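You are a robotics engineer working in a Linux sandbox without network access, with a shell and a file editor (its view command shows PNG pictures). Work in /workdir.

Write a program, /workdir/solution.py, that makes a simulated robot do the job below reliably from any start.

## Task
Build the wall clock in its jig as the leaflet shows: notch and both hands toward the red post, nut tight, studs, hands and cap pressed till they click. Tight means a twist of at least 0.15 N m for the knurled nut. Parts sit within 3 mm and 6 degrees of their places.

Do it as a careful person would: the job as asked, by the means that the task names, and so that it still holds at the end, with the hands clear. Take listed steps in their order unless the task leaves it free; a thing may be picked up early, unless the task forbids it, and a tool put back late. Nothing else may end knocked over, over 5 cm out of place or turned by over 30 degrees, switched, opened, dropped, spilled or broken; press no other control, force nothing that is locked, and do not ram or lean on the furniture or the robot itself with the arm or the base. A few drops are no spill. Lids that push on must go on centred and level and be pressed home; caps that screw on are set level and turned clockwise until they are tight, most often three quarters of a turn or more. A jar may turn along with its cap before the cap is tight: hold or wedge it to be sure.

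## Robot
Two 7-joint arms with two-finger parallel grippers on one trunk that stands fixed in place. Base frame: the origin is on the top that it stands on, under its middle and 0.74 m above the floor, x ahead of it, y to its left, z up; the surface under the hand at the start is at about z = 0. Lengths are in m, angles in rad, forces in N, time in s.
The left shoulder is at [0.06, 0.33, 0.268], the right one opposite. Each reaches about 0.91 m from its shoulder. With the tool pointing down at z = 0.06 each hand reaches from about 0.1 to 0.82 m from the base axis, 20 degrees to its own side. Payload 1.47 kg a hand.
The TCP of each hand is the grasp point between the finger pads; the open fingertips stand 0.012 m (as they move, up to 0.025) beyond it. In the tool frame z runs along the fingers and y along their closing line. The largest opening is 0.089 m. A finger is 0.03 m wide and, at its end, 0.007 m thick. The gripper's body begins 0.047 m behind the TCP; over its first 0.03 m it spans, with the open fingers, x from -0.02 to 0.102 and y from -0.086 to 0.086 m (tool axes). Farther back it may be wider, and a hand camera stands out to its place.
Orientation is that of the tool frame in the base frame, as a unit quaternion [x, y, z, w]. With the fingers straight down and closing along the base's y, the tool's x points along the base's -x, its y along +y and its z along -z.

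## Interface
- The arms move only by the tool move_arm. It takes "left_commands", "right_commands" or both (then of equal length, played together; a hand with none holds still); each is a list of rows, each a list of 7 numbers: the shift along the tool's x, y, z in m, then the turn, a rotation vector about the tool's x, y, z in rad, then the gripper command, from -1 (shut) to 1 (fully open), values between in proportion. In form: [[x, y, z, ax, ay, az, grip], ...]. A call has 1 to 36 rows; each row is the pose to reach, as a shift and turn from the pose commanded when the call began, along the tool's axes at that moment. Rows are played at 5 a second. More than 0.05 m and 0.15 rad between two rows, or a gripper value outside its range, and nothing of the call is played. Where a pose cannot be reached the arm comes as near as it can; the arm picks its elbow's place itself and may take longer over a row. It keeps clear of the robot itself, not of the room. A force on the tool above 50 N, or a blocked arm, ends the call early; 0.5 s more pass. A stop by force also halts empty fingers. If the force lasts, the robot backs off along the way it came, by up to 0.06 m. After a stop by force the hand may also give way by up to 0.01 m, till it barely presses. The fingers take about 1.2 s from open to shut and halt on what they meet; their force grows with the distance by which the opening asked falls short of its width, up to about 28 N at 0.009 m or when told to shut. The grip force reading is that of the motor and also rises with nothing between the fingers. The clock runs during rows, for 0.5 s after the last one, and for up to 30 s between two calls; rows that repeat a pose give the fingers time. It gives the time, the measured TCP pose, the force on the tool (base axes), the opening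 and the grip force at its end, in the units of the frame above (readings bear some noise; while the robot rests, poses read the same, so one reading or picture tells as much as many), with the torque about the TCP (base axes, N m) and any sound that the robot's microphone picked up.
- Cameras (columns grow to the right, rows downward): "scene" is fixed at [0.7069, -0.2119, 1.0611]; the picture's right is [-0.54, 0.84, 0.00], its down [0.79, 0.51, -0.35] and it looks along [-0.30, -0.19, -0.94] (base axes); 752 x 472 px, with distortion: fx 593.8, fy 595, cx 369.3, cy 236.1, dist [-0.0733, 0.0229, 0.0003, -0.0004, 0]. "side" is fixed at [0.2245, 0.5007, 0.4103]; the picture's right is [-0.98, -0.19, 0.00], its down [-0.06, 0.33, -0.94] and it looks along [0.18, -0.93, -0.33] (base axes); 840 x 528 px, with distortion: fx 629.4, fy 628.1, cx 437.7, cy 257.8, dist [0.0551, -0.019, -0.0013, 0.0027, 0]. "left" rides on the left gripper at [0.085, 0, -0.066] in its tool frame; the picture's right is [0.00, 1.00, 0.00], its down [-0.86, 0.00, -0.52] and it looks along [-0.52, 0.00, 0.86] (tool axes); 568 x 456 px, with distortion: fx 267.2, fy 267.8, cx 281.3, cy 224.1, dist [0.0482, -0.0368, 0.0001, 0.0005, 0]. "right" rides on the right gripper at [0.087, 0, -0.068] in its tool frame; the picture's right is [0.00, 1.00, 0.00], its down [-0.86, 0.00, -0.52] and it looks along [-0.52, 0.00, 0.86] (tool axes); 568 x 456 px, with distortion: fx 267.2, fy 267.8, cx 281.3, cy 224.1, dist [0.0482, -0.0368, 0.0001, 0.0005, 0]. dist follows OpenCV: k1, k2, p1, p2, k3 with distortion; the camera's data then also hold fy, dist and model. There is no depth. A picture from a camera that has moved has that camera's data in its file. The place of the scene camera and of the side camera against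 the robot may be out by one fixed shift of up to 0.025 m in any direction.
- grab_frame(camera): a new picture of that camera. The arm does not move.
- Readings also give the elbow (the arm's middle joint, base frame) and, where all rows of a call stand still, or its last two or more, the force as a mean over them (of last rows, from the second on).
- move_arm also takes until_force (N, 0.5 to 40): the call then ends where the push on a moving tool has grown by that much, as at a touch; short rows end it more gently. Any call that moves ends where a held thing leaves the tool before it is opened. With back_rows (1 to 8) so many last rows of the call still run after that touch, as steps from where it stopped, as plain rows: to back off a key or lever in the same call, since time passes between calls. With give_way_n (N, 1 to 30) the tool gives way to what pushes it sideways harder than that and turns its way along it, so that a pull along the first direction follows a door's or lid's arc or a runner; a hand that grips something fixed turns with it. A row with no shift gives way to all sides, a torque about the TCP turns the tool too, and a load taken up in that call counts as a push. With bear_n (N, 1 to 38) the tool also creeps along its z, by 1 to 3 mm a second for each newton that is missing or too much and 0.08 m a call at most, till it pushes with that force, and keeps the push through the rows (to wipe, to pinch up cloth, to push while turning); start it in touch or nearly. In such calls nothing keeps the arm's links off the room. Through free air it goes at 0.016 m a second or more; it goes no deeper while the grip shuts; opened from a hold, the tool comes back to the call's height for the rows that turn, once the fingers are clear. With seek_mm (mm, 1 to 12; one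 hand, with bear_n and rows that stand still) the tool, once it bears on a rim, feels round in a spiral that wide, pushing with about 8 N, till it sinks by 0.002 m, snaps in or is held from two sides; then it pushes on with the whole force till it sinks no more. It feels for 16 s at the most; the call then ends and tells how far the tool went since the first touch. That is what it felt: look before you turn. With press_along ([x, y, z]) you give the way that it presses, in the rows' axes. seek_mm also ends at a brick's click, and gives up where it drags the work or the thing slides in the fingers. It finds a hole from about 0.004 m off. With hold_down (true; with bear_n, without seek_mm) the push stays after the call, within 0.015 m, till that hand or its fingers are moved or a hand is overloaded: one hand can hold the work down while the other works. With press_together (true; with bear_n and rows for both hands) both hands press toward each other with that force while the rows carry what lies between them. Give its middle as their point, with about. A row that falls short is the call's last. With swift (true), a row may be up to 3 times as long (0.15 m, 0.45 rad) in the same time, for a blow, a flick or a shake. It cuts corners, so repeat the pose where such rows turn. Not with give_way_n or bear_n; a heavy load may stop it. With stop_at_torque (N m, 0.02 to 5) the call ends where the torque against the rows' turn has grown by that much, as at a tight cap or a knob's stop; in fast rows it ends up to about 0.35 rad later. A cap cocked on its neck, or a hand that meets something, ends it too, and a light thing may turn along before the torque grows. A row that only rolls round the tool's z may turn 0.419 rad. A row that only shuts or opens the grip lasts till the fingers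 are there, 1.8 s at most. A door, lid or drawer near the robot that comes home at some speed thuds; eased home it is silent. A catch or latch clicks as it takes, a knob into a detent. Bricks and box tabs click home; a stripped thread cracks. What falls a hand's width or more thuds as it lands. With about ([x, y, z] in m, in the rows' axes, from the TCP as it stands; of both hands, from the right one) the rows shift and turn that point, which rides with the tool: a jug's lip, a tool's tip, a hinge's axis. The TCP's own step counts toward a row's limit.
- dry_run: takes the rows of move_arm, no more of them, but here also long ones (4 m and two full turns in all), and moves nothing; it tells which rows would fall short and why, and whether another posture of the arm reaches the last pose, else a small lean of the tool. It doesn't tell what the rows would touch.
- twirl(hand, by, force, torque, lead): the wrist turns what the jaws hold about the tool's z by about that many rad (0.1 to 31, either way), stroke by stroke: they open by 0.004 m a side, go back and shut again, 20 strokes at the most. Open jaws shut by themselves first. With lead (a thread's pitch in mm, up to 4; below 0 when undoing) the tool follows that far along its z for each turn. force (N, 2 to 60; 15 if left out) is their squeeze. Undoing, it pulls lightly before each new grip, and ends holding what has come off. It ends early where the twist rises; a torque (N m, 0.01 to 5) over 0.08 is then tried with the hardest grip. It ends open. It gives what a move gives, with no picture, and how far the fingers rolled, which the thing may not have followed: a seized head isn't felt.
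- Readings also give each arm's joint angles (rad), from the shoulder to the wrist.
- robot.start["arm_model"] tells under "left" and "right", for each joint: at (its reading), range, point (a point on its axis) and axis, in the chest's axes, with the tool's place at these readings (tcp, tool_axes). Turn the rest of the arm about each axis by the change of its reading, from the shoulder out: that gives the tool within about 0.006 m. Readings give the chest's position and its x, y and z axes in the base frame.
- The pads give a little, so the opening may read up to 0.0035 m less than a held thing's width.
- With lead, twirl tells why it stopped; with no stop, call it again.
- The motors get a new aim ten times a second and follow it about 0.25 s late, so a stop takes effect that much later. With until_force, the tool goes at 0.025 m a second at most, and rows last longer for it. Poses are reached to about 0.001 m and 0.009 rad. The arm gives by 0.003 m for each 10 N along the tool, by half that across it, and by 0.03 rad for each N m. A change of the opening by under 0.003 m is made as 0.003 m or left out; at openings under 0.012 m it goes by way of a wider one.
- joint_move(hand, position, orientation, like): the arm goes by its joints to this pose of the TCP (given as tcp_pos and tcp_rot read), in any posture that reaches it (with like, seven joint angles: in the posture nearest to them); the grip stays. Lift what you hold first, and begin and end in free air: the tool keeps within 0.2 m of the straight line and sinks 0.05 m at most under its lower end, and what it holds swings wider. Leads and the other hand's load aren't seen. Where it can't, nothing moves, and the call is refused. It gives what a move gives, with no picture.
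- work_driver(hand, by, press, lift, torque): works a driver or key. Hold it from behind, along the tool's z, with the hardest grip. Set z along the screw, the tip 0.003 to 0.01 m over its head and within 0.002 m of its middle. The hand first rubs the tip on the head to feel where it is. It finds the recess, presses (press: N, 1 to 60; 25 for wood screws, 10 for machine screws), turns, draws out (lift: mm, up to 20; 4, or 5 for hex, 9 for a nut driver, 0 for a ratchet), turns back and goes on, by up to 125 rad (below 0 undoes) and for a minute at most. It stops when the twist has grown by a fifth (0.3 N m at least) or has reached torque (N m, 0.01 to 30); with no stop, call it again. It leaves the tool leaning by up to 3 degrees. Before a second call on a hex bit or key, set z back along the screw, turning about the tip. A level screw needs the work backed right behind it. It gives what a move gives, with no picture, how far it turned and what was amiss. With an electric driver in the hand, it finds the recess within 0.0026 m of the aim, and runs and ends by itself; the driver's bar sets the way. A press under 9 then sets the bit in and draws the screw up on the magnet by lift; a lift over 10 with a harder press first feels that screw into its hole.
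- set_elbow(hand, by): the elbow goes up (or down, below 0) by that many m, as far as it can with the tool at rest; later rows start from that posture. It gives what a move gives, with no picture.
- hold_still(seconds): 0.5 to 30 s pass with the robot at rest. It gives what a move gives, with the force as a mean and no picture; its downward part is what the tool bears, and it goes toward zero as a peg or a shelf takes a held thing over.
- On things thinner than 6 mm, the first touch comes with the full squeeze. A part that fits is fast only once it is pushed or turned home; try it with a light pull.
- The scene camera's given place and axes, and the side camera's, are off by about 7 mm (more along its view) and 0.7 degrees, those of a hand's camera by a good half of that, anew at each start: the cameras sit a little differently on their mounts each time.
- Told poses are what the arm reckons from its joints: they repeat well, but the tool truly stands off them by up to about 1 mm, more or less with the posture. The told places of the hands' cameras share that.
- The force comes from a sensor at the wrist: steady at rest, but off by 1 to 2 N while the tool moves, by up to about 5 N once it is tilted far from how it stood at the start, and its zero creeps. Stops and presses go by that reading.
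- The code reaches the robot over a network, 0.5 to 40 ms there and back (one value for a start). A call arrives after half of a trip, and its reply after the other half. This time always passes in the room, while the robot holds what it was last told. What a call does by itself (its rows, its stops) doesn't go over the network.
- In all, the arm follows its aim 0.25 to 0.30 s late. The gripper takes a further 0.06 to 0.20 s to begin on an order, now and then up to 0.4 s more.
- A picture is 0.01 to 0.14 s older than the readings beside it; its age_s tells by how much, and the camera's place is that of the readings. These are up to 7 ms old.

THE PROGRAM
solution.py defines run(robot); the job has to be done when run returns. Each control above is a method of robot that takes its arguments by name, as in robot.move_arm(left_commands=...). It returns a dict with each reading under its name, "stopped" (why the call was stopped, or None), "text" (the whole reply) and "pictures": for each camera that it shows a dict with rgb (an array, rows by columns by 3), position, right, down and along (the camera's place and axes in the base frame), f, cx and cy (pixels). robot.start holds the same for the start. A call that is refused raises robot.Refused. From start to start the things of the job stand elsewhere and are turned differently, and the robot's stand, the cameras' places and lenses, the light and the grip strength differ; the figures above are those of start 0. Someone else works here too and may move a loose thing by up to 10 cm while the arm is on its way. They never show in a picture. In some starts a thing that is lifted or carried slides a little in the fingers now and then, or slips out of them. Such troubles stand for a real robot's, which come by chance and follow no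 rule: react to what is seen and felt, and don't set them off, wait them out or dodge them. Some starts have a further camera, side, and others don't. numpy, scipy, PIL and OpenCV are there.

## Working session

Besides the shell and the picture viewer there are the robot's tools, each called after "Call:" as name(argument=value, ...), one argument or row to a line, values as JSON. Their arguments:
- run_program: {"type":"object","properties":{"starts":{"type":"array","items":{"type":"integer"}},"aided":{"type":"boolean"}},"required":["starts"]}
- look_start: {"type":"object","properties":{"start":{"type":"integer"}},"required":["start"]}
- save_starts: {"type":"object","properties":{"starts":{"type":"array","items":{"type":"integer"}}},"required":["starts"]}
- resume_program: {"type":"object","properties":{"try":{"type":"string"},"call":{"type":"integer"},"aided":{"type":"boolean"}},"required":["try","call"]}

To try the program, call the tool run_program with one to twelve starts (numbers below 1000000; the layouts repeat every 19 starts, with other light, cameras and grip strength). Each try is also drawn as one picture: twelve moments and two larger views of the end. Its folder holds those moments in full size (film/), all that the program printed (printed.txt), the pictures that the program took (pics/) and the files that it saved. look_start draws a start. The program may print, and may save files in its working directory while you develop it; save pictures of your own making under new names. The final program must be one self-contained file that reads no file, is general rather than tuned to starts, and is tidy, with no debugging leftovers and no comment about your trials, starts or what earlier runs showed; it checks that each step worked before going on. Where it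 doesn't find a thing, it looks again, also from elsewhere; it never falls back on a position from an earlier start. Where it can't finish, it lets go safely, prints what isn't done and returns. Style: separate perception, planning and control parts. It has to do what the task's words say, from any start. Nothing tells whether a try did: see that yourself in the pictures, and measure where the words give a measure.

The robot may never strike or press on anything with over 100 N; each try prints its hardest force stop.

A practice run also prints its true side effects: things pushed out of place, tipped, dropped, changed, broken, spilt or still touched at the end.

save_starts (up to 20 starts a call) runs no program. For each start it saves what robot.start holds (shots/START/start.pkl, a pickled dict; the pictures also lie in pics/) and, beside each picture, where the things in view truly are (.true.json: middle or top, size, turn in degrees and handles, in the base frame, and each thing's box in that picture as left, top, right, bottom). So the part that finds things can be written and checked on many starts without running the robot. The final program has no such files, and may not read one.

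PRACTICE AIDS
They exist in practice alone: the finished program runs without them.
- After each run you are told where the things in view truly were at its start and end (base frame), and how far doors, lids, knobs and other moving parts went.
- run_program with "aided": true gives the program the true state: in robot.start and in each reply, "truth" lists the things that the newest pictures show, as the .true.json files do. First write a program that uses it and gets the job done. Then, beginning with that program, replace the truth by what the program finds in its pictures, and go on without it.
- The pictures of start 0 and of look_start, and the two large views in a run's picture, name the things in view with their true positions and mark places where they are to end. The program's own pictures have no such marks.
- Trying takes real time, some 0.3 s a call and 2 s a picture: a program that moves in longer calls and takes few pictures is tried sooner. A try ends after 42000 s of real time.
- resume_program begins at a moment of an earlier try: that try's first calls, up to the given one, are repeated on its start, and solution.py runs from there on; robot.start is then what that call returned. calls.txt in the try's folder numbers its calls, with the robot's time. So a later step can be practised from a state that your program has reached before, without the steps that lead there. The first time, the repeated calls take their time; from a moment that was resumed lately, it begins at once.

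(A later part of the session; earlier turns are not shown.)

```bash
cd /workdir && cat src/22_silhouettes.py src/24_search.py
```

```text
# ----------------------------------------------------------------------------------------------------------------------
# Fitting the silhouettes of the small loose parts
# ----------------------------------------------------------------------------------------------------------------------

MISMATCH_LIMIT = 0.2


def yellowness(image):
    """Near 1 on brass, about 0.35 on wood and near 0 on grey, whatever the shade."""
    return 1 - (image[..., 2] + 3) / (image[..., 1] * 0.6 + image[..., 0] * 0.4 + 6)


class Patch:
    """The pixels round a loose part in one view, with the share of each that looks like the part."""

    def __init__(self, view, body, centre, solids):
        self.view = view
        self.scale = scale = view.scale(centre) / (unit(centre - view.eye) @ view.pose[:3, 2]) ** 0.5
        reach = (body.reach + 0.006) * scale
        middle = np.round(view.project(centre))
        steps = np.arange(-int(reach), int(reach) + 1)
        pixels = middle + np.stack(np.meshgrid(steps, steps), -1).reshape(-1, 2)
        pixels = pixels[np.linalg.norm(pixels - middle, axis=1) < reach]
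        front = view.eye + view.rays(pixels) * (np.linalg.norm(centre - view.eye) - body.reach)
        self.pixels = pixels[view.sees(front, solids, 0.001, 0.001)]
        self.usable = len(self.pixels) > 0.5 * len(pixels)
        if not self.usable:
            return
        colours = sample(cv2.GaussianBlur(view.image, (0, 0), 0.5), self.pixels)
        distance = np.linalg.norm(self.pixels - middle, axis=1) / scale
        around, within = distance > body.reach + 0.002, distance < 0.8 * body.reach
        if around.sum() < 20 or within.sum() < 12:
            self.usable = False
            return
        value = yellowness(colours)
        ground = np.percentile(value[around], 70)
        self.contrast = np.percentile(value[within], 75) - ground
        self.share = np.clip((value - ground) / max(self.contrast, 0.1) * 1.3 - 0.15, 0, 1)
        glint = colours[:, 1] > 1.12 * np.percentile(colours[around, 1], 90)
        self.weights = np.where(glint & (self.share < 0.6), 0.05, 1.0)

    def depth_in(self, body, pose):
        """How far each pixel lies inside the body's silhouette; below 0 outside."""
        depth = np.full(len(self.pixels), -np.inf)
        for piece in body.pieces:
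            hull = cv2.convexHull(self.view.project(place(pose, body.rings(piece))).astype("f"))[:, 0].astype(float)
            inward = unit((np.roll(hull, -1, 0) - hull)[:, ::-1] * (-1, 1) + 1e-9)
            depth = np.maximum(depth, (self.pixels @ inward.T - (hull * inward).sum(1)).min(1))
        return depth

    def errors(self, body, pose, softness):
        return (0.5 + 0.5 * np.tanh(self.depth_in(body, pose) / softness) - self.share) * self.weights

    def mismatch(self, body, pose):
        """The pixels in and next to the silhouette that contradict it, as a share of its area."""
        depth = self.depth_in(body, pose)
        wrong = np.maximum(np.abs(self.errors(body, pose, 1.0)) - 0.25, 0) / 0.75
        area = (depth > 0).sum()
        return float(wrong[depth > -5].sum() / area) if area > 0.25 * (body.reach * self.scale) ** 2 else 1.0


def fit_body(patches, body, guess, spreads=(0.004, 0.004, 0.004, 0.4, 0.4), steps=(2.5, 1.5, 1.0, 1.0, 1.0)):
    """The pose near the guess at which a body's silhouette fits the patches, and the mismatch that is left.

    `spreads` tells how far it may shift along the base's axes and tilt about its own."""
    spreads, values = np.array(spreads, float), np.zeros(5)
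    nudges = np.array([1e-4, 1e-4, 1e-4, 0.01, 0.01]) / spreads

    def pose_for(trial):
        change = trial * spreads
        return shifted(guess @ turned(np.eye(4), body.middle, (*change[3:], 0)), change[:3])

    for softness in steps:
        def errors(trial):
            return np.concatenate([patch.errors(body, pose_for(trial), softness) for patch in patches]) / 0.6

        error = errors(values)
        slope = np.stack([(errors(values + nudge * axis) - error) / nudge for nudge, axis in zip(nudges, np.eye(5))], 1)
        values -= 1.3 * np.linalg.solve(slope.T @ slope + 1.3 * np.eye(5), slope.T @ error + values)
    pose = pose_for(values)
    return pose, float(np.mean([patch.mismatch(body, pose) for patch in patches]))


def axis_pose(body, middle, axis):
    """The pose that puts a body's middle at a point and its z along an axis."""
    axis = unit(axis)
    across = unit(np.cross(Z, axis)) if abs(axis[2]) < 0.9999 else Y
    return make_pose(middle, np.array([np.cross(across, axis), across, axis]).T) @ make_pose(-body.middle)


def rest_poses(body, centre, level):
    """The ways in which a body can rest on a level, each with the freedom that is left to it."""
    turns = np.arange(12) * np.pi / 6
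    standing, lying = (0.004, 0.004, 0.0007, 0.01, 0.01), (0.004, 0.004, 0.0007, 0.4, 0.01)
    if body is STUD_BODY:
        ways = [(-Z, standing)] + [(heading(turn) - 0.035 * Z, lying) for turn in turns]
    else:
        ways = [(Z, standing)]
    for axis, freedom in ways:
        pose = axis_pose(body, centre, axis)
        yield shifted(pose, (level - body.underside(pose)) * Z), freedom


def locate_cap(views, centre, level, solids):
    """The cap's side lies in shade, so it is found by its bright top."""
    outline = Outline(0.0012).circle((0, 0), CAP.radius - 0.00045, CAP.height - 0.0005)
    guess = flat_pose(*centre[:2], 0, level)
    spreads = (0.004, 0.004, 0.0007, 1e-6, 1e-6, 1e-6)
    pose, support = fit_outline(views, outline, guess, solids, spreads, 9, lambda view: 2 * view.image[..., 2], (3, 2, 1.5))
    return pose, 0.4 * (1 - support)


def locate_body(views, body, centre, level, solids, before=None):
    """The pose of a loose part near a point on a level, and the mismatch that is left. `before` is its last known pose."""
    if body is CAP_BODY:
        return locate_cap(views, centre, level, solids)
    pose, _ = next(rest_poses(body, centre, level))
    for attempt in range(3):
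        patches = [Patch(view, body, place(pose, body.middle), solids) for view in views]
        patches = [patch for patch in patches if patch.usable]
        if not patches:
            return pose, 1.0
        if attempt < 2:
            pose, _ = fit_body(patches, body, pose, (0.004, 0.004, 0.003 if len(patches) > 1 else 1e-4, 0.01, 0.01), (4, 3, 2))
    _LOG['patches'] = patches  #DBG
    centre = place(pose, body.middle)

    def best(guesses):
        rough = sorted(((*fit_body(patches, body, *guess, (3.0, 2.0)), guess[1]) for guess in guesses), key=lambda fit: fit[1])
        return min((fit_body(patches, body, pose, freedom) for pose, _, freedom in rough[:3]), key=lambda fit: fit[1])

    pose, mismatch = best(rest_poses(body, centre, level))
    if (mismatch > 0.06 or body is NUT_BODY) and len(patches) > 1:
        slants = (1.2,) if body is NUT_BODY else (-0.5, 0.5)
        leaning = [axis_pose(body, centre, heading(turn) + slant * Z) for turn in np.arange(8) * np.pi / 4 for slant in slants]
        leaning = [shifted(pose, (level - body.underside(pose)) * Z) for pose in leaning] + ([] if before is None else [before])
        askew = best((pose, (0.004, 0.004, 0.004, 0.4, 0.4)) for pose in leaning)
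        _LOG['askew'] = askew  #DBG
        if askew[1] < 0.6 * mismatch - 0.005:
            return askew
    return pose, mismatch


def relocate_item(views, item, solids):
    """The pose of a loose part in new views if it still lies about where it did, and the mismatch; None if unseen."""
    patches = [patch for patch in (Patch(view, item.body, item.centre, solids) for view in views) if patch.usable]
    if not patches:
        return None
    if item.body is CAP_BODY:
        return locate_cap([patch.view for patch in patches], item.centre, item.pose[2, 3], solids)
    lying = item.body is STUD_BODY and abs(item.axis[2]) < 0.9
    return fit_body(patches, item.body, item.pose, (0.001, 0.001, 0.0005, 0.1 if lying else 0.01, 0.01))


# ----------------------------------------------------------------------------------------------------------------------
# Searching the bench by colour
# ----------------------------------------------------------------------------------------------------------------------

def colour_cues(view):
    """Maps from 0 to 1 that tell how a pixel differs from the wood of the bench, whatever the light's colour."""
    tone = np.log(cv2.GaussianBlur(view.image, (0, 0), 0.6) + 4)
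    area = view.open_area(0.004) * (view.image.min(-1) < 250)
    rows, columns = np.mgrid[4:len(tone):6, 4:tone.shape[1]:6].reshape(2, -1)
    ground = view.on_level(np.c_[columns, rows], 0.0)
    colours = tone[rows, columns][(area[rows, columns] > 0) & (np.linalg.norm(ground - (0.35, 0, 0), axis=1) < 0.8)]
    colours = colours if len(colours) > 50 else tone[rows, columns]
    colours = colours[colours[:, 1] >= np.percentile(colours[:, 1], 35)]
    warmth = colours[:, 0] - colours[:, 2]
    steps = np.arange(0, 1.5, 0.01)
    votes = np.exp(-0.5 * ((warmth - steps[:, None]) / 0.035) ** 2).sum(1)
    commonest = steps[np.argmax(votes * np.exp(3 * np.minimum(steps - np.median(warmth), 0.15)))]
    nearest = np.argsort(np.abs(warmth - commonest))[:len(warmth) // 5 + 1]
    red, green, blue = np.moveaxis(tone - np.median(colours[nearest], 0), -1, 0)
    cues = {"grey": (blue - red - 0.05) / 0.22, "wood": np.minimum(1 - (blue - red - 0.05) / 0.22, 2 + green / 0.7),
            "dark": -(green + 0.2) / 0.8, "pale": np.minimum((blue - red - 0.03) / 0.1, 1.5 + green / 0.6),
            "red": (red - green - 0.15) / 0.4, "teal": (green - red - 0.2) / 0.4}
    return {name: (np.clip(cue, 0, 1) * area).astype(np.float32) for name, cue in {**cues, "seen": 1}.items()}


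def ring(radius, z, count=16):
    return [(*(radius * heading(angle))[:2], z) for angle in np.arange(count) * 2 * np.pi / count]


def lattice(xs, ys, z):
    return [(x, y, z) for x in xs for y in ys]


def on_slot(part, xs):
    return [(*place(flat_pose(*part.slot), (x, 0, 0))[:2], RIDGE_TOP + 0.002) for x in xs]


# What shows where on a thing: cue, points in the thing's frame, and how far off the cue may be.
JIG_MARKS = [("grey", lattice((-0.06, -0.02, 0.02, 0.06, 0.1), (-0.06, 0.06), 0.01) + lattice((-0.06, 0.1), (-0.025, 0.025), 0.01), 0),
             ("wood", lattice((-0.05, 0.02, 0.09), (-0.09, 0.09), 0.01) + lattice((-0.09, 0.135), (-0.05, 0.05), 0.01), 0),
             ("grey", lattice((-0.03, 0, 0.03), (-0.03, 0, 0.03), 0.06), 0),
             ("red", [(*RED_POST, z) for z in (0.03, 0.05, 0.07)], 0.006)]
FACE_MARKS = [("grey", ring(0.09, 0.046), 0), ("dark", ring(0.09, 0.046), 0), ("wood", ring(0.115, 0.046), 0),
              ("red", ring(0.058, 0.046), 0.008), ("pale", ring(0.04, 0.046), 0.008)]
BOARD_MARKS = [("teal", on_slot(HOUR, (0, 0.015, 0.035)), 0.004), ("red", on_slot(MINUTE, (0, 0.02, 0.04, 0.055)), 0.004),
               ("grey", on_slot(HANGER, (0.012, 0.022, 0.032)), 0.004), ("dark", on_slot(RUBBER, (-0.007, 0.007)), 0.004),
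               ("wood", lattice((-0.04, 0.02), (-0.09, -0.03, 0.03, 0.09), BOARD_TOP), 0)]
LEAFLET_MARKS = [("pale", lattice((0.012 * LEAFLET_SLOPE,), np.linspace(-0.2, 0.2, 9), 0.012), 0.004),
                 *[("pale", lattice((z * LEAFLET_SLOPE,), np.linspace(-0.2, 0.2, 7), z), 0.008) for z in (0.08, 0.16)],
                 ("wood", lattice((-0.015,), np.linspace(-0.2, 0.2, 9), 0.0), 0),
                 ("wood", lattice((0.02 * LEAFLET_SLOPE,), (-0.23, 0.23), 0.02), 0)]


def search(views, marks, low, high, yaws, frame=np.eye(4), cell=0.005, count=3):
    """The flat poses, within a rectangle of the frame, at which a thing's marks show best: (score, pose), best first."""
    pad = int(max(np.hypot(x, y) for _, points, _ in marks for x, y, _ in points) / cell) + 2
    xs, ys = (np.arange(start - pad * cell, end + pad * cell, cell) for start, end in zip(low, high))
    grid = place(frame, np.stack(np.meshgrid(xs, ys, [0.0], indexing="ij"), -1)[:, :, 0])
    layers = {}
    for name, points, slack in marks:
        for z in {point[2] for point in points}:
            cue, seen = (sum(view.on_grid(key, grid + z * Z, cell) for view in views) for key in (name, "seen"))
            size = 2 * round(slack / cell) + 1
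            layers[name, z, slack] = cv2.dilate(cue / np.maximum(seen, 1), np.ones((size, size), np.uint8))
    best = np.zeros((2, len(xs) - 2 * pad, len(ys) - 2 * pad))
    for yaw in yaws:
        score = 1.0
        for name, points, slack in marks:
            steps = np.round(place(flat_pose(0, 0, yaw), points)[:, :2] / cell).astype(int) + pad
            score = score * (0.1 + sum(layers[name, point[2], slack][i:i + best.shape[1], j:j + best.shape[2]]
                                       for point, (i, j) in zip(points, steps)) / len(points))
        better = score > best[0]
        best[0][better], best[1][better] = score[better], yaw
    found = []
    for _ in range(count):
        i, j = np.unravel_index(np.argmax(best[0]), best[0].shape)
        found.append((best[0, i, j] / 1.1 ** len(marks), frame @ flat_pose(xs[i + pad], ys[j + pad], best[1, i, j])))
        best[0, max(i - 8, 0):i + 9, max(j - 8, 0):j + 9] = 0
    return found


def best_fit(views, outline, guesses, spreads, solids=()):
    """The guess that, once fitted, is borne out best, and the share of its edges that was found."""
    fits = [fit_outline(views, outline, guess, solids, spreads, reach=12, reaches=(6, 4, 2.5)) for guess in guesses]
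    pose = max(fits, key=lambda fit: fit[1])[0]
    return fit_outline(views, outline, pose, solids, spreads)


def find_leaflet(views, jig, solids):
    guesses = search(views, LEAFLET_MARKS, (0.1, -0.3), (0.4, 0.3), np.radians(np.arange(-30, 31, 2)), jig, count=4)
    foot = Outline(0.006).line((0, -LEAFLET_HALF_WIDTH, 0.003), (0, LEAFLET_HALF_WIDTH, 0.003))
    pose, support = best_fit(views, foot, [pose for _, pose in guesses], (0.02, 1e-6, 1e-6, 1e-6, 1e-6, 0.1), solids)

    def edge_step(trial):
        """How much paler it is just inside the side edges than just outside."""
        points = place(trial, lattice((0,), (-1, 1), 0))[:, None] - trial[:3, 3]
        rise = place(trial, [(z * LEAFLET_SLOPE, 0, z) for z in np.arange(0.01, 0.08, 0.005)])
        inside, outside = (rise + points * (LEAFLET_HALF_WIDTH + offset) for offset in (-0.003, 0.005))
        return sum(np.sum((sample(view.cues["pale"], view.project(inside)) - sample(view.cues["pale"], view.project(outside)))
                          * (sample(view.cues["seen"], view.project(outside)) > 0.9)) for view in views)

    return max((pose @ flat_pose(0, y) for y in np.arange(-0.15, 0.15, 0.003)), key=edge_step), support


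def find_board(views, jig, low, high, solids):
    guesses = search(views, BOARD_MARKS, low, high, np.radians(np.arange(0, 360, 3)), jig, count=2)
    return best_fit(views, board_outline(), [pose for _, pose in guesses], (0.01, 0.01, 1e-6, 1e-6, 1e-6, 0.1), solids)


def find_face(views, jig, low, high, solids):
    guesses = [shifted(pose, (STAND_TOP + FACE_THICKNESS) * Z) for _, pose in search(views, FACE_MARKS, low, high, [0.0], jig)]
    disc, _ = best_fit(views, disc_outline(), guesses, (0.01, 0.01, 0.001, 1e-6, 1e-6, 1e-6), solids)
    return fit_face(views, turn_to_notch(views, disc, solids), solids)


def turn_to_notch(views, face, solids):
    """The pose of a face turned so that its x points to the notch."""
    turns = np.radians(np.arange(0, 360, 0.5))
    rim = np.stack([np.cos(turns), np.sin(turns), 0 * turns], 1)
    marks = np.zeros((2, len(turns)))
    for view in views:
        spots = [place(face, radius * rim) for radius in (0.0975, 0.08 - 0.0044, 0.08 + 0.0044, 0.08)]
        seen = np.all(view.sees(spots, solids), 0)
        edge, inner, outer, hole = np.log(sample(view.image, view.project(spots))[..., 0] + 20)
        notch = ndimage.uniform_filter1d(edge, 7, mode="wrap")
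        notch -= np.maximum(np.roll(notch, 12), np.roll(notch, -12))
        ringed = ndimage.uniform_filter1d(np.minimum(inner, outer) - hole, 5, mode="wrap")
        marks += seen * np.roll(seen, 12) * np.roll(seen, -12) * np.maximum([notch, ringed], 0)
    score = marks[0] + sum(np.roll(marks[1], quarter * len(turns) // 4) for quarter in range(4))
    return face @ flat_pose(0, 0, turns[np.argmax(score)])


def fit_face(views, guess, solids, spreads=(0.003, 0.003, 0.001, 0.003, 0.003, 0.03), reach=0):
    return fit_outline(views, face_outline(), guess, solids, spreads, reach)


def brass_cue(colours, seen, cell):
    """How much yellower a small spot is than its surroundings."""
    cue = cv2.GaussianBlur(yellowness(colours), (0, 0), 0.7)
    window = np.ones((round(0.034 / cell) | 1,) * 2, np.uint8)
    ground = cv2.dilate(np.where(seen, cv2.erode(np.where(seen, cue, 9), window), -9), window)
    return cv2.GaussianBlur(np.minimum(cue - np.maximum(ground, 0.3), 0.45) * seen, (0, 0), 0.003 / cell)


def cap_cue(colours, seen, cell):
    """How much whiter a disc of the cap's size is than anything round it."""
    cue = np.log(colours[..., 2] + 10)
    radius = np.hypot(*np.mgrid[-6:7, -6:7]) * cell
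    inside = cv2.erode(cue, (radius < 0.0035).astype(np.uint8))
    around = cv2.dilate(np.where(seen, cv2.blur(cue, (3, 3)), 0), (np.abs(radius - 0.011) < 0.0012).astype(np.uint8))
    return cv2.dilate(np.clip(inside - around, -0.05, 0.3), np.ones((2, 2), np.uint8))


def find_spots(views, grid, cue, solids):
    """The points of a square grid at which a cue stands out in the views that see them: (strength, point), best first."""
    cell = np.linalg.norm((grid[1, 0] - grid[0, 0])[:2])
    coarse = grid[1::3, 1::3]
    total, count = np.zeros((2, *grid.shape[:2]))
    for view in views:
        seen = view.sees(coarse, solids, 0.004, 0.002) & (np.linalg.norm(coarse - view.eye, axis=-1) < 0.5)
        seen = cv2.resize(seen.astype("f"), grid.shape[1::-1]) > 0.99
        weight = seen / np.linalg.norm(grid - view.eye, axis=-1) ** 2
        total += weight * cue(sample(view.image, view.project(grid)), seen, cell)
        count += weight
    strength = total / (count + 2)
    peaks = (strength == ndimage.maximum_filter(strength, round(0.02 / cell) | 1)) & (strength > 0.06)
    return sorted(((strength[i, j], grid[i, j]) for i, j in zip(*np.nonzero(peaks))), key=lambda spot: -spot[0])


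def find_items(views, grid, solids, wanted, known):
    """Those of the wanted bodies that the views show on the surface of the grid, apart from the known items."""
    wanted, found = list(wanted), []
    for cue, height, bodies in ((brass_cue, 0.006, (STUD_BODY, NUT_BODY)), (cap_cue, CAP.height, (CAP_BODY,))):
        if not any(body in wanted for body in bodies):
            continue
        for _, spot in find_spots(views, grid + height * Z, cue, solids)[:18]:
            if distance_to([item.ball for item in known + found], spot) < 0.004:
                continue
            nearest = sorted((view for view in views if view.sees(spot[None], solids, 0.006, 0.002)[0]),
                             key=lambda view: np.linalg.norm(view.eye - spot))[:3]
            fits = [(*locate_body(nearest, body, spot, spot[2] - height, solids), body) for body in bodies]
            pose, mismatch, body = min(fits, key=lambda fit: fit[1])
            item = Item(body, pose)
            if mismatch < MISMATCH_LIMIT and body in wanted and distance_to([item.ball for item in known + found], item.centre) > 0:
                log('found', body.name, mm(item.centre), item.axis, mismatch)  #DBG
                found.append(item)
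                wanted.remove(body)
                if not any(body in wanted for body in bodies):
                    break
    return found
```

```bash
cd /workdir && cat dev/seg.sh; grep -n "STEP" runs/029_start2/log.txt | head -20; bash dev/seg.sh 029_start2 255 310 all | cut -c1-330
```

```text
#!/bin/bash
# seg.sh run from to [all]: log lines between call numbers
awk -v a=$2 -v b=$3 '{n=substr($1,2)+0} n>=a && n<=b' runs/$1/log.txt | { if [ -z "$4" ]; then grep -v -E '^\[[0-9 ]+\]     (move_arm|joint_move|hold_still)|  press \[|survey 0'; else cat; fi; } | sed -E 's/^\[([0-9]+) [0-9]+ [0-9]+\] */\1 /; s/ +/ /g; s/([0-9]\.[0-9]{3})[0-9]+/\1/g; s/; the commanded pose.*//; s/the force on the tool changed by as much as was asked/touch/; s/minus expected: //' | cut -c1-${W:-170}
1:[0 0 0] STEP 0 finding the jig and the parts
72:[60 90 83] STEP 1 making room
167:[151 218 184] STEP 2 measuring the shaft
170:[151 218 184] STEP 3 the hanger
204:[178 255 217] STEP 4 the rubber washer
235:[202 288 249] STEP 5 the clock face
269:[233 337 288] STEP 6 the brass washer
299:[256 370 323] STEP 7 putting the nut on
333:[287 424 394] STEP 8 tightening the nut
364:[313 962 1061] STEP 9 hour stud 1
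1240:[1120 1937 1795] STEP 10 hour stud 2
255 move_arm p [356.2 251.1 96.2] F [-0.1 -0.1 0.2] w 25.6 
256 move_arm p [356. 251.8 144.8] F [ 0.1 -0.4 0. ] w 25.6 
256 NO WAY 0 0
256 shaft [0. 0. 0.] 0.0 0
256 seated brass washer [0. 0. 0.] 1.021e-14 0.0
256 TRUTH brass washer tool [ 0.1 -0.9 -54. ] jig [-0.2 0.8 54. ] yaw 30 tilt 0 0 [0.126, 0.128]
256 STEP 7 putting the nut on
257 joint_move p [262.6 478.2 124.6] F [ 0.1 -0.2 0.1] w 25.6 
258 joint_move p [263.3 478.2 84.9] F [ 0.2 -0.2 0.4] w 25.6 
259 hold_still {'seconds': 0.5} p [263.3 478.4 84.7] F [-0.1 -0.2 0.3] w 25.6 
261 joint_move p [283. 465.4 84.4] F [ 0. -0.4 0.3] w 25.6 
262 hold_still {'seconds': 0.5} p [283.3 465.5 84.5] F [ 0.2 -0.4 0.3] w 25.6 
263 inspect nut 2 [ 0.24 -1.02 -1.58] [ 0.000 -0.008 1. ] 0.039
263 TRUTH knurled nut tool [ 1.3 0.8 -1.4] jig [-0.3 1.6 1.2] yaw -161 tilt 0 0 [0.0, 0.009]
264 move_arm p [283.3 465.5 84.4] F [ 0.1 -0.3 0.2] w 35.6 
265 joint_move p [326.6 460.7 82.2] F [0.6 0.1 0.2] w 35.6 
267 hold_still {'seconds': 0.5} p [326. 460.4 81.5] F [ 0. -0.3 0.1] w 35.6 
269 move_arm {'until_force': 6} p [285.8 490.3 51.8] F [-0.3 -0.1 -0.1] w 35.6 
270 hold_still {'seconds': 0.5} p [286. 490.2 51.9] F [-0.3 -0.2 -0.1] w 35.6 
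271 relocate [0.03 0.17 0.61] [ 1.393 -0.253 -0.002] 0.035
271 TRUTH knurled nut tool [ 1.3 0.9 -0.6] jig [-0.3 1.5 0.6] yaw -161 tilt 0 2 [0.0, 0.009]
272 move_arm p [285.6 490.6 42. ] F [-0.3 0.1 0.2] w 35.6 
273 move_arm p [285.8 490.8 42.4] F [ 0.4 -0.4 -0.1] w 35.6 
274 move_arm {'until_force': 2.5} p [286.4 491.1 24.4] OFF [ 0.21 0.08 -2.32] 0.003 F [ 0.1 -0.2 0.3] w 35.6 stopped in row 10 (left hand): touch
274 take: touched True short -2.68
275 move_arm p [286.1 491.2 25.1] F [-0.2 0. 0. ] w 35.6 
276 move_arm p [286.2 491.2 25.2] F [ 0.1 -0.1 0. ] w 24.4 
277 hold_still {'seconds': 0.5} p [286.2 491.2 25.2] F [ 0.1 -0.2 0.2] w 24.4 
277 held [-0.32 -0.1 25.3 ] 24.4
278 move_arm p [285.5 490.7 62. ] F [ 0. -0.7 -0.6] w 24.4 
279 move_arm p [286. 490.7 85.2] F [ 0.2 -0.3 -0.2] w 24.4 
280 joint_move p [356.9 251.7 152.7] F [ 0.1 -0.4 -0.3] w 24.4 
282 hold_still {'seconds': 0.5} p [357. 252.1 152.5] F [ 0. -0.3 -0.4] w 24.4 
283 TRUTH knurled nut tool [ 1.1 0.1 -0.3] jig [0.1 1.1 0.3] yaw 109 tilt 2 0 [0.127, 0.137]
284 move_arm p [357.1 252.2 133. ] F [-0.1 -0.3 -0.5] w 24.4 
285 move_arm p [357.3 252.2 133. ] F [-0.2 -0.2 -0.4] w 24.4 
286 move_arm {'until_force': 2.5} p [357.3 252. 109. ] OFF [ -0.65 -0.03 -11.44] 0.003 F [ 0.2 -0.3 -0.4] w 24.4 stopped in row 25 (left hand): touch
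286 insert nut offset [-0.06 0.11] 0.17 stop 83.73 True
287 move_arm {'bear_n': 5, 'seek_mm': 3, 'press_along': [0.033, -0.0, 0.999]} p [355.5 251.9 102.4] OFF [-1.38 -1.23 6.65] 0.027 F [ 3.4 -6.6 1.4] w 24.4 the left tool we
287 seek [-1.33 0.74] 77.12
287 STEP 8 tightening the nut
288 twirl {'by': 31, 'lead': 0.0, 'torque': 0.22} p [356.2 252.1 105.9] F [ 0.1 -0.3 -0.2] w 37.2 fingers rolled: 20.246 | strokes: 7
289 twirl {'by': 31, 'lead': 1.0, 'torque': 0.22} p [357.2 251.3 108.1] F [ 0.7 -1.2 0. ] w 5.2 fingers rolled: 6.283 | strokes: 3 | stopped: the grip shut on nothing
290 twirl {'by': 31, 'lead': 1.0, 'torque': 0.22} p [356.7 251.6 108.9] F [-0.2 -0.4 -0.2] w 12.7 fingers rolled: 18.85 | strokes: 7
291 twirl {'by': 31, 'lead': 1.0, 'torque': 0.22} p [356.7 251.5 108.9] F [ 0.3 -0.1 -0.1] w 12.7 fingers rolled: 15.708 | strokes: 8
292 twirl {'by': 31, 'lead': 1.0, 'torque': 0.22} p [357. 251.3 108.6] F [ 0.1 -0.3 0. ] w 12.7 fingers rolled: 15.708 | strokes: 6
293 twirl {'by': 31, 'lead': 1.0, 'torque': 0.22} p [357.2 251.6 108.1] F [ 0.2 -0.5 0.8] w 12.7 fingers rolled: 18.85 | strokes: 7
294 twirl {'by': 31, 'lead': 1.0, 'torque': 0.22} p [356.3 251.1 108.9] F [-0.1 -0.3 0.1] w 12.7 fingers rolled: 15.708 | strokes: 6
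295 twirl {'by': 31, 'lead': 1.0, 'torque': 0.22} p [356. 251. 108.9] F [ 0.3 -0.3 0. ] w 12.7 fingers rolled: 15.708 | strokes: 6
295 TROUBLE tightening the nut the nut did not get tight
296 move_arm p [356.4 251.4 154.6] F [ 0.3 -0.4 -2.3] w 3.2 
297 twirl {'by': 31, 'lead': 1.0, 'torque': 0.22} p [356.7 251. 151.4] F [ 0.1 -0.3 0. ] w 0.0 fingers rolled: 0.0 | strokes: 0 | stopped: the grip shut on nothing
298 twirl {'by': 31, 'lead': 1.0, 'torque': 0.22} p [356.7 251. 151.4] F [ 0.1 -0.5 0. ] w 0.0 fingers rolled: 0.0 | strokes: 0 | stopped: the jaws are shut, and hold not
299 twirl {'by': 31, 'lead': 1.0, 'torque': 0.22} p [356.7 251. 151.4] F [ 0.1 -0.4 0. ] w 0.0 fingers rolled: 0.0 | strokes: 0 | stopped: the jaws are shut, and hold not
300 twirl {'by': 31, 'lead': 1.0, 'torque': 0.22} p [356.7 251. 151.4] F [ 0.1 -0.3 0.1] w 0.0 fingers rolled: 0.0 | strokes: 0 | stopped: the jaws are shut, and hold not
301 twirl {'by': 31, 'lead': 1.0, 'torque': 0.22} p [356.7 251. 151.4] F [ 0.2 -0.5 0. ] w 0.0 fingers rolled: 0.0 | strokes: 0 | stopped: the jaws are shut, and hold not
302 twirl {'by': 31, 'lead': 1.0, 'torque': 0.22} p [356.7 251. 151.4] F [ 0.2 -0.3 0. ] w 0.0 fingers rolled: 0.0 | strokes: 0 | stopped: the jaws are shut, and hold not
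303 twirl {'by': 31, 'lead': 1.0, 'torque': 0.22} p [356.7 251. 151.4] F [ 0.2 -0.5 0. ] w 0.0 fingers rolled: 0.0 | strokes: 0 | stopped: the jaws are shut, and hold not
304 twirl {'by': 31, 'lead': 1.0, 'torque': 0.22} p [356.7 251. 151.4] F [ 0.2 -0.3 0.1] w 0.0 fingers rolled: 0.0 | strokes: 0 | stopped: the jaws are shut, and hold not
304 TROUBLE tightening the nut the nut did not get tight
305 move_arm p [356.4 251.1 155.5] F [ 0.4 -0.1 0.1] w 0.0 
306 twirl {'by': 31, 'lead': 1.0, 'torque': 0.22} p [356.5 251. 155.5] F [ 0.4 -0.2 0.1] w 0.0 fingers rolled: 0.0 | strokes: 0 | stopped: the jaws are shut, and hold not
307 twirl {'by': 31, 'lead': 1.0, 'torque': 0.22} p [356.5 251. 155.5] F [ 0.1 -0.1 0.1] w 0.0 fingers rolled: 0.0 | strokes: 0 | stopped: the jaws are shut, and hold not
308 twirl {'by': 31, 'lead': 1.0, 'torque': 0.22} p [356.5 251. 155.5] F [ 0.2 -0.1 0. ] w 0.0 fingers rolled: 0.0 | strokes: 0 | stopped: the jaws are shut, and hold not
309 twirl {'by': 31, 'lead': 1.0, 'torque': 0.22} p [356.5 251. 155.5] F [ 0.3 -0.2 -0.1] w 0.0 fingers rolled: 0.0 | strokes: 0 | stopped: the jaws are shut, and hold no
310 twirl {'by': 31, 'lead': 1.0, 'torque': 0.22} p [356.5 251. 155.5] F [ 0.3 -0.1 -0.1] w 0.0 fingers rolled: 0.0 | strokes: 0 | stopped: the jaws are shut, and hold no
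```

```bash
cd /workdir && W=220 bash dev/seg.sh 029_start2 151 256 all | grep -v "hold_still"
```

```text
151 move_arm p [420.8 365.9 157. ] F [-0.3 -0.2 -0.2] w 20.8 
151 STEP 2 measuring the shaft
151 NO WAY 0 0
151 shaft [0. 0. 0.] 0.0 0
151 STEP 3 the hanger
152 move_arm p [420.6 365.6 156.8] F [-0.3 -0.3 -0.2] w 32.0 
153 joint_move p [350.1 118.2 127.2] F [-0.3 -0.3 -0.4] w 32.0 
154 joint_move p [138.4 -17.2 99.8] F [-0.2 -0.1 0.2] w 32.0 
158 move_arm {'until_force': 6} p [133.9 32.8 70.7] F [-0.2 -0.2 0.1] w 32.0 
160 part hanger [-0.13 0.1 0.58] 0.203 0.909 lean 0.0
160 TRUTH steel hanger tool [-0.4 0.3 0.6] jig [ 0.3 -0.4 -0.6] yaw -1 tilt 0 0 [0.022, 0.024]
161 scene [ 5.28 13.02 15.8 ] 0.000 0.850 0.850
162 move_arm p [134.2 32.6 60. ] F [-0.3 -0.3 0.1] w 32.0 
163 move_arm {'until_force': 4} p [134.2 32.5 45.2] F [-0.3 -0.2 -0.2] w 32.0 
163 take: touched False short 0.12
164 move_arm p [134.2 32.5 45.2] F [-0.1 -0.3 0. ] w 20.0 
165 held [20.85 -0.12 22.71] 20.0
166 move_arm p [133.8 32.9 80.2] F [-0.4 -0.3 -0.6] w 20.0 
167 move_arm p [134. 32.1 95.1] F [ 0. -0.8 -0.1] w 20.0 
168 joint_move p [371.7 237.1 149.9] F [ 0.1 -0.5 -0.3] w 20.0 
171 in hand hanger [0. 0.43 0.01] [-0.014 -0.262 -0.288] 0.730
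171 TRUTH steel hanger tool [-0.8 -0. 0.9] jig [ 0.8 -0. -0.9] yaw 0 tilt 0 0 [0.126, 0.128]
172 move_arm p [370.9 236.2 130.3] F [-0.2 -0.2 0. ] w 20.0 
173 move_arm p [371.5 237. 130.7] F [-0.2 -0.3 -0.2] w 20.0 
174 move_arm p [371.9 236.7 130.5] F [-0.3 -0.1 -0.3] w 20.0 
175 move_arm p [371.3 236.5 130.5] F [ 0. -0.2 -0.1] w 20.0 
176 move_arm {'until_force': 2.5} p [371.3 236.3 89.2] OFF [-0.14 0.21 -7.46] 0.003 F [-0.5 0.1 0.8] w 20.0 stopped in row 31 (left hand): touch
176 insert hanger offset [-0.03 -0.01] -0.18 stop 66.58 True
177 move_arm p [371.3 236.3 89.1] F [-0.5 0. 0.2] w 26.0 
178 move_arm p [370.8 236.4 145.8] F [ 0. -0.2 -0.1] w 26.0 
178 NO WAY 0 0
178 shaft [0. 0. 0.] 0.0 0
178 seated hanger [0. 0. 0.] 1.021e-14 0.0
178 TRUTH steel hanger tool [ -0.5 0.1 -65. ] jig [ 0.8 0.1 65. ] yaw 0 tilt 0 0 [0.126, 0.128]
178 STEP 4 the rubber washer
179 move_arm p [370.9 236.3 145.3] F [-0.1 -0.3 -0.1] w 32.8 
180 joint_move p [278. 205. 99.7] F [0.1 0. 0.4] w 32.8 
184 move_arm {'until_force': 6} p [268.3 155.7 70.4] F [-0.2 -0.4 -0.2] w 32.8 
186 part rubber washer [ 0.35 -0.47 1.47] 1.735e-12 0.733 lean 0.0
186 TRUTH rubber washer tool [0.4 0.2 1. ] jig [ 0.4 -0.2 -1. ] yaw 0 tilt 0 0 [0.022, 0.025]
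187 scene [ 5.33 13.14 14.85] -0.033 0.847 0.847
188 move_arm p [268.9 155.6 60.1] F [-0.2 -0.4 -0.1] w 32.8 
189 move_arm {'until_force': 4} p [268.9 155.3 45. ] F [-0.3 -0.4 -0.2] w 32.8 
189 take: touched False short -0.08
190 move_arm p [268.9 155.3 45. ] F [-0.3 -0.3 0.1] w 19.2 
191 held [-0.13 -0.04 21.53] 19.2
192 move_arm p [268.2 155.6 80.2] F [-0.1 -0.5 -0.2] w 19.2 
193 move_arm p [269.2 155.1 95.5] F [-0.1 -0.5 -0.3] w 19.2 
194 joint_move p [357.2 251.7 188.7] F [0. 0.2 0.1] w 19.2 
195 joint_move p [356.6 251.2 147.9] F [ 0. -0.2 -0.3] w 19.2 
198 in hand rubber washer [ 0.1 0.04 -0.05] [-0.024 0.218 0. ] 0.316
198 TRUTH rubber washer tool [0.3 0.2 1.4] jig [ 0.4 0. -1.4] yaw 0 tilt 0 0 [0.126, 0.129]
199 move_arm p [356.7 251.3 129.8] F [-0.1 -0.5 -0.1] w 19.2 
200 move_arm {'until_force': 2.5} p [357.2 250.9 88.8] OFF [ 0.57 0.27 -6.54] 0.003 F [0.3 0. 0.4] w 20.8 stopped in row 31 (left hand): touch
200 insert rubber washer offset [ 0.05 -0.01] -0.06 stop 67.27 True
201 move_arm p [357.3 250.8 89. ] F [ 0.3 -0.2 0.4] w 25.2 
202 move_arm p [355.7 251.7 145.4] F [ 0.1 -0.4 -0.1] w 25.2 
202 NO WAY 0 0
202 shaft [0. 0. 0.] 0.0 0
202 seated rubber washer [0. 0. 0.] 1.021e-14 0.0
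202 TRUTH rubber washer tool [ 0.8 0.2 -62.5] jig [ 0.6 0.1 62.5] yaw 30 tilt 0 0 [0.126, 0.129]
202 STEP 5 the clock face
203 joint_move p [378.9 422.4 183. ] F [ 0.1 -0.4 0.1] w 25.2 
206 joint_move p [378.7 448.4 182.9] F [ 0. -0.2 -0.1] w 25.2 
208 face [-98.21 161.16 46.52] [ 0.018 -0.118 5.113 ] 0.958
208 TRUTH poured clock face tool [-0.2 -0.2 0.5] jig [-0.2 0.1 -0.5] yaw 0 tilt 0 0 [0.04, 0.046]
208 pinch 165.0 1 [0.115 0.118 0.122 0.191 0.194]
209 scene [ 5.28 13.01 16.52] -0.023 0.828 0.828
210 move_arm p [378.7 448.2 182.8] F [ 0.1 -0.3 0. ] w 18.5 
211 joint_move p [322.9 546.4 98.5] F [ 0.5 -0.6 0. ] w 18.5 
212 joint_move p [323.2 545.9 59. ] F [ 0.1 -0.3 -0.1] w 18.5 
214 move_arm {'until_force': 4} p [338.5 523.4 47.5] F [ 0.3 -0.5 -0.2] w 18.5 
215 move_arm p [339.4 522.8 64.8] F [ 0.1 -0.3 -0.4] w 18.5 
216 move_arm p [339.4 522.8 64.6] F [ 0. -0.4 0.1] w 6.0 
218 move_arm p [337.9 523.5 119. ] F [ 0.1 -0.4 -1.6] w 6.0 
219 move_arm p [301.8 345.6 118.9] F [ 0.1 -0.3 -1. ] w 6.0 
221 held face [ 0.9 0.16 -0. ] -0.229 0.922 at [ 0.88 0.1 121.51]
221 TRUTH poured clock face tool [ 0.3 -0.5 0.5] jig [ 0.6 0.1 -0.5] yaw 0 tilt 1 0 [0.114, 0.122]
222 move_arm p [301.9 345.9 112. ] F [ 0. -0.4 -1.2] w 6.0 
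223 move_arm {'until_force': 1.5} p [302.1 346.4 68.2] F [ 0.2 -0.2 0.7] w 6.0 stopped in row 34 (left hand): touch
223 insert clock face offset [-0.1 0.15] 0.09 stop 65.46 True
224 move_arm p [302.1 346.3 68.2] F [ 0.1 -0.4 0.1] w 14.0 
225 move_arm p [288.8 368.2 68.3] F [ 0.2 -0.3 -0.1] w 14.0 
226 move_arm p [288.8 368.3 138.4] F [-0.1 -0.1 0.1] w 14.0 
227 joint_move p [270.9 333.9 120.8] F [ 0.4 -0.4 0.2] w 14.0 
228 joint_move p [356.8 284.3 211.7] F [-0.3 -0.1 0.2] w 14.0 
231 joint_move p [385.7 267.7 211.1] F [ 0. -0.3 -0.1] w 14.0 
233 dial [ 0.24 0.36 71.92] [-0.176 0.001 -0.029] 0.942
233 TRUTH poured clock face tool [-0.4 0.5 0.9] jig [-0.4 0.4 -0.9] yaw 0 tilt 0 0 [0.065, 0.071]
233 STEP 6 the brass washer
234 move_arm p [385.5 267.9 211.1] F [ 0.1 -0.4 -0.1] w 32.0 
235 joint_move p [180.7 116.5 99. ] F [-0.1 -0.3 0.3] w 32.0 
239 move_arm {'until_force': 6} p [230.5 121.4 69. ] F [-0.2 -0.2 -0.2] w 32.0 
241 part brass washer [ 0.01 -0.27 0.94] -4.893e-14 0.979 lean 0.0
241 TRUTH brass washer tool [1. 0.1 0.9] jig [ 1. -0.1 -0.9] yaw 0 tilt 0 0 [0.022, 0.024]
242 move_arm p [230.6 120.9 58.7] F [ 0. -0.3 0.1] w 32.0 
243 move_arm {'until_force': 4} p [230. 121. 44.2] F [-0.4 -0.2 0.3] w 32.0 
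243 take: touched False short 0.12
244 move_arm p [230. 121. 44.2] F [0. 0. 0.3] w 20.0 
245 held [ 0.48 -0.01 21.26] 20.0
246 move_arm p [230.1 121.2 79.3] F [-0.2 -0.2 -0.1] w 20.0 
247 move_arm p [229.9 120.7 95.3] F [-0.1 -0.3 0.3] w 20.0 
248 joint_move p [356.6 252.1 148.9] F [ 0. -0.1 -0.1] w 20.0 
251 in hand brass washer [ 1.35 0.14 -0.83] [-0.073 0.469 -0. ] 0.656
251 TRUTH brass washer tool [ 0.3 -0.3 0.8] jig [ 0.1 0.4 -0.8] yaw 0 tilt 0 0 [0.126, 0.128]
252 move_arm p [355.8 251.7 129.3] F [-0.2 -0.2 0. ] w 20.0 
253 move_arm p [356. 251.6 129. ] F [-0.1 -0.3 0.1] w 20.0 
254 move_arm {'until_force': 2.5} p [356.2 251. 96.5] OFF [ 0.02 0.36 -4.98] 0.004 F [-0.1 -0.2 -0.1] w 20.0 stopped in row 33 (left hand): touch
254 insert brass washer offset [-0.18 0.17] 0.06 stop 75.24 True
255 move_arm p [356.2 251.1 96.2] F [-0.1 -0.1 0.2] w 25.6 
256 move_arm p [356. 251.8 144.8] F [ 0.1 -0.4 0. ] w 25.6 
256 NO WAY 0 0
256 shaft [0. 0. 0.] 0.0 0
256 seated brass washer [0. 0. 0.] 1.021e-14 0.0
256 TRUTH brass washer tool [ 0.1 -0.9 -54. ] jig [-0.2 0.8 54. ] yaw 30 tilt 0 0 [0.126, 0.128]
256 STEP 7 putting the nut on
```

```bash
cd /workdir && for r in 023_start0 029_start3 029_start5 029_start17; do echo == $r; grep -n -A14 "insert nut" runs/$r/log.txt | head -18 | sed -E 's/^[0-9]+.\[([0-9]+) ([0-9]+) [0-9]+\] */\1 \2 /; s/ +/ /g' | cut -c1-330; done
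```

```text
== 023_start0
284 416 insert nut offset [ 0.22 -0.09] -0.01 stop 85.23 True
285 419 move_arm {'bear_n': 5, 'seek_mm': 3} p [ 464. -427.4 103.8] OFF [-0.6 0.04 7.42] 0.005 F [-0.5 0.2 0.8] w 24.7 the right tool went since the first touch: [-0.0014, -0.0003, -0.0075] | stopped in row 3 (right hand): it sank and bears again, or is held from two sides; the commanded pose is now the measured one
285 419 seek [ 0.75 -0.04] 77.83
285 419 STEP 7 tightening the nut
286 485 twirl {'by': 31, 'lead': 1.0, 'torque': 0.22} p [ 465.3 -426.7 102.9] F [0. 0.2 0. ] w 38.0 fingers rolled: 19.373 | strokes: 7
287 547 twirl {'by': 31, 'lead': 0.0, 'torque': 0.22} p [ 465.2 -426.4 101. ] F [-0.1 -0.2 0.2] w 38.0 fingers rolled: 15.708 | strokes: 6
288 572 twirl {'by': 31, 'lead': 0.0, 'torque': 0.22} p [ 464.5 -426.2 100.7] F [-0.1 -0.1 0.2] w 37.6 fingers rolled: 2.321 | strokes: 3 | stopped: the twist at the wrist rose to the torque asked for
289 573 move_arm p [ 464.5 -426.2 100.7] F [-0.1 0. 0.2] w 23.9 
290 574 hold_still {'seconds': 0.5} p [ 464.5 -426.2 100.7] F [-0.4 0. 0.2] w 23.9 
291 575 move_arm {'stop_at_torque': 0.19} p [ 464.8 -426.4 100.7] OFF [ 0.03 -0.36 -0.01] 0.226 F [-0.3 0.2 0.1] w 24.3 stopped in row 4 (right hand): the torque grew by the amount asked; the commanded pose is now the measured one
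291 575 nut check True stopped in row 4 (right hand): the torque grew by the amount asked; the commanded pose is now the measured one [0.0884 0.058 1.3763] [-0.03 -0.07 0.03]
292 576 move_arm p [ 464.8 -426.4 100.6] F [0.1 0.1 0. ] w 34.6 
293 578 move_arm p [ 464.3 -426.4 145.2] F [ 0. -0.1 -0.1] w 34.6 
294 579 hold_still {'seconds': 0.5} p [ 464.4 -426.5 144.9] F [ 0.1 0.2 -0.3] w 34.6 
295 579 seated nut [0.53 0.85 0.75] 3.159398910513992e-13 0.9154929577464789
== 029_start3
307 433 insert nut offset [0.06 0.15] 0.13 stop 76.81 True
307 433 STEP 8 tightening the nut
308 495 twirl {'by': 31, 'lead': 0.0, 'torque': 0.22} p [463.3 427.9 102.1] F [0. 0.1 0.1] w 37.5 the right forearm leant on something, up to 10 N | hardest press of base, trunk or arm so far: 40 N | stops so far: 6, the hardest at 64 N | fingers rolled: 16.755 | strokes: 6
309 558 twirl {'by': 31, 'lead': 0.0, 'torque': 0.22} p [462.1 426.7 101.5] F [0.1 0.2 0.4] w 37.5 the right forearm leant on something, up to 15 N | hardest press of base, trunk or arm so far: 40 N | stops so far: 6, the hardest at 64 N | fingers rolled: 15.708 | strokes: 6
310 620 twirl {'by': 31, 'lead': 0.0, 'torque': 0.22} p [463.5 427.2 101.7] F [ 0.1 -0.1 -0.6] w 37.5 the right forearm leant on something, up to 17 N | hardest press of base, trunk or arm so far: 40 N | stops so far: 6, the hardest at 64 N | fingers rolled: 15.708 | strokes: 6
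311 646 twirl {'by': 31, 'lead': 0.0, 'torque': 0.22} p [463.5 426.3 102.3] F [ 0. 0.1 -0.2] w 37.5 the right forearm leant on something, up to 13 N | hardest press of base, trunk or arm so far: 40 N | stops so far: 6, the hardest at 64 N | fingers rolled: 1.885 | strokes: 3 | stopped: the twist at the wrist rose to the torque a
312 647 move_arm p [463.6 426.4 102.3] F [ 0. 0.4 -0.1] w 24.0 the right forearm leant on something, up to 10 N | hardest press of base, trunk or arm so far: 40 N | stops so far: 6, the hardest at 64 N
313 648 hold_still {'seconds': 0.5} p [463.6 426.4 102.3] F [ 0.2 0.5 -0.2] w 24.0 the right forearm leant on something, up to 10 N | hardest press of base, trunk or arm so far: 40 N | stops so far: 6, the hardest at 64 N
314 649 move_arm {'stop_at_torque': 0.19} p [463.5 426.4 102.3] OFF [-0.06 -0.08 0. ] 0.230 F [-0.5 -0.5 0.1] w 24.0 the right forearm leant on something, up to 10 N | hardest press of base, trunk or arm so far: 40 N | stops so far: 6, the hardest at 64 N | stopped in row 4 (left hand): the torque grew by the amount asked; the c
314 649 nut check True stopped in row 4 (left hand): the torque grew by the amount asked; the commanded pose is now the measured one [-0.0243 -0.112 1.1685] [ 0.06 -0.07 0.03]
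315 650 move_arm p [463.5 426.4 102.1] F [-0.2 -0.3 -0.4] w 34.3 the right forearm leant on something, up to 10 N | hardest press of base, trunk or arm so far: 40 N | stops so far: 6, the hardest at 64 N
316 652 move_arm p [464.1 426.6 145.9] F [ 0.3 -0.5 -0.3] w 34.3 the right forearm leant on something, up to 11 N | hardest press of base, trunk or arm so far: 40 N | stops so far: 6, the hardest at 64 N
316 652 NO WAY 0 0
316 652 shaft [0. 0. 0.] 0.0 0
316 652 seated nut [0. 0. 0.] -4.092064542610661e-15 0.0
== 029_start5
295 398 insert nut offset [-0.37 -0.01] 0.11 stop 77.97 True
295 398 STEP 8 tightening the nut
296 462 twirl {'by': 31, 'lead': 0.0, 'torque': 0.22} p [ 533.6 -429.3 104.5] F [ 0.3 -0.1 -0.1] w 37.8 fingers rolled: 17.453 | strokes: 7
297 526 twirl {'by': 31, 'lead': 1.0, 'torque': 0.22} p [ 534.8 -428.4 107.7] F [0.4 0.3 0.6] w 5.1 fingers rolled: 12.566 | strokes: 5 | stopped: the grip shut on nothing
298 588 twirl {'by': 31, 'lead': 1.0, 'torque': 0.22} p [ 532.9 -429.6 108.9] F [ 0.4 -0.2 0. ] w 12.8 fingers rolled: 18.85 | strokes: 7
299 648 twirl {'by': 31, 'lead': 1.0, 'torque': 0.22} p [ 533.5 -428.3 108.9] F [ 0.5 -0.1 -0.1] w 12.8 fingers rolled: 15.708 | strokes: 6
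300 718 twirl {'by': 31, 'lead': 1.0, 'torque': 0.22} p [ 531.6 -429.4 108.7] F [ 0.4 -0.1 0.2] w 12.8 fingers rolled: 18.85 | strokes: 7
301 787 twirl {'by': 31, 'lead': 1.0, 'torque': 0.22} p [ 531.8 -428.6 108.8] F [0.5 0.1 0. ] w 12.8 fingers rolled: 18.85 | strokes: 7
302 847 twirl {'by': 31, 'lead': 1.0, 'torque': 0.22} p [ 533.1 -428.4 111.1] F [0.5 0.1 0.2] w 12.8 fingers rolled: 16.232 | strokes: 6
303 881 twirl {'by': 31, 'lead': 1.0, 'torque': 0.22} p [ 533. -428.5 111.7] F [0.4 0.1 0. ] w 12.8 fingers rolled: 3.351 | strokes: 4 | stopped: it turns too hard, or the strokes slip, at about 0.07 N m
303 881 TROUBLE tightening the nut the nut did not get tight
304 882 move_arm p [ 533.6 -428.6 155.3] F [ 0.7 0.2 -0.3] w 0.0 
305 884 twirl {'by': 31, 'lead': 1.0, 'torque': 0.22} p [ 533.6 -428.5 154.9] F [ 0.6 0.1 -0.1] w 0.0 fingers rolled: 0.0 | strokes: 0 | stopped: the jaws are shut, and hold nothing
306 886 twirl {'by': 31, 'lead': 1.0, 'torque': 0.22} p [ 533.6 -428.5 154.9] F [ 0.6 0.2 -0.1] w 0.0 fingers rolled: 0.0 | strokes: 0 | stopped: the jaws are shut, and hold nothing
307 888 twirl {'by': 31, 'lead': 1.0, 'torque': 0.22} p [ 533.6 -428.5 154.9] F [ 0.6 0.2 -0.1] w 0.0 fingers rolled: 0.0 | strokes: 0 | stopped: the jaws are shut, and hold nothing
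== 029_start17
320 433 insert nut offset [-0.1 0.15] 0.01 stop 78.21 True
320 433 STEP 8 tightening the nut
321 496 twirl {'by': 31, 'lead': 0.0, 'torque': 0.22} p [ 428.7 -391.9 102.4] F [0.3 0.1 0. ] w 38.1 fingers rolled: 17.802 | strokes: 7
322 558 twirl {'by': 31, 'lead': 0.0, 'torque': 0.22} p [ 429. -392.7 101.6] F [ 0.2 -0.1 0.1] w 37.6 fingers rolled: 15.708 | strokes: 6
323 621 twirl {'by': 31, 'lead': 0.0, 'torque': 0.22} p [ 427.5 -392.5 102.2] F [0.4 0.3 0.1] w 37.6 fingers rolled: 15.708 | strokes: 6
324 645 twirl {'by': 31, 'lead': 0.0, 'torque': 0.22} p [ 426.9 -393.5 102. ] F [0.3 0.2 0.3] w 36.4 fingers rolled: 1.484 | strokes: 3 | stopped: the twist at the wrist rose to the torque asked for
325 646 move_arm p [ 426.9 -393.5 102. ] F [0.3 0.1 0.5] w 24.5 
326 647 hold_still {'seconds': 0.5} p [ 426.9 -393.5 102. ] F [0.6 0.3 0.5] w 24.5 
327 649 move_arm {'stop_at_torque': 0.19} p [ 426.9 -393.5 102. ] OFF [0. 0. 0.] 0.232 F [0.4 0.1 0.2] w 24.5 stopped in row 4 (right hand): the torque grew by the amount asked; the commanded pose is now the measured one
327 649 nut check True stopped in row 4 (right hand): the torque grew by the amount asked; the commanded pose is now the measured one [-0.1572 0.0088 1.0559] [-0.02 0.03 0.01]
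328 650 move_arm p [ 426.9 -393.5 102. ] F [0.2 0.2 0.2] w 34.3 
329 651 move_arm p [ 427.1 -393.5 145.4] F [0.4 0.4 0.1] w 34.3 
329 651 NO WAY 0 0
329 651 shaft [0. 0. 0.] 0.0 0
329 651 seated nut [0. 0. 0.] 8.149347919924774e-15 0.0
```

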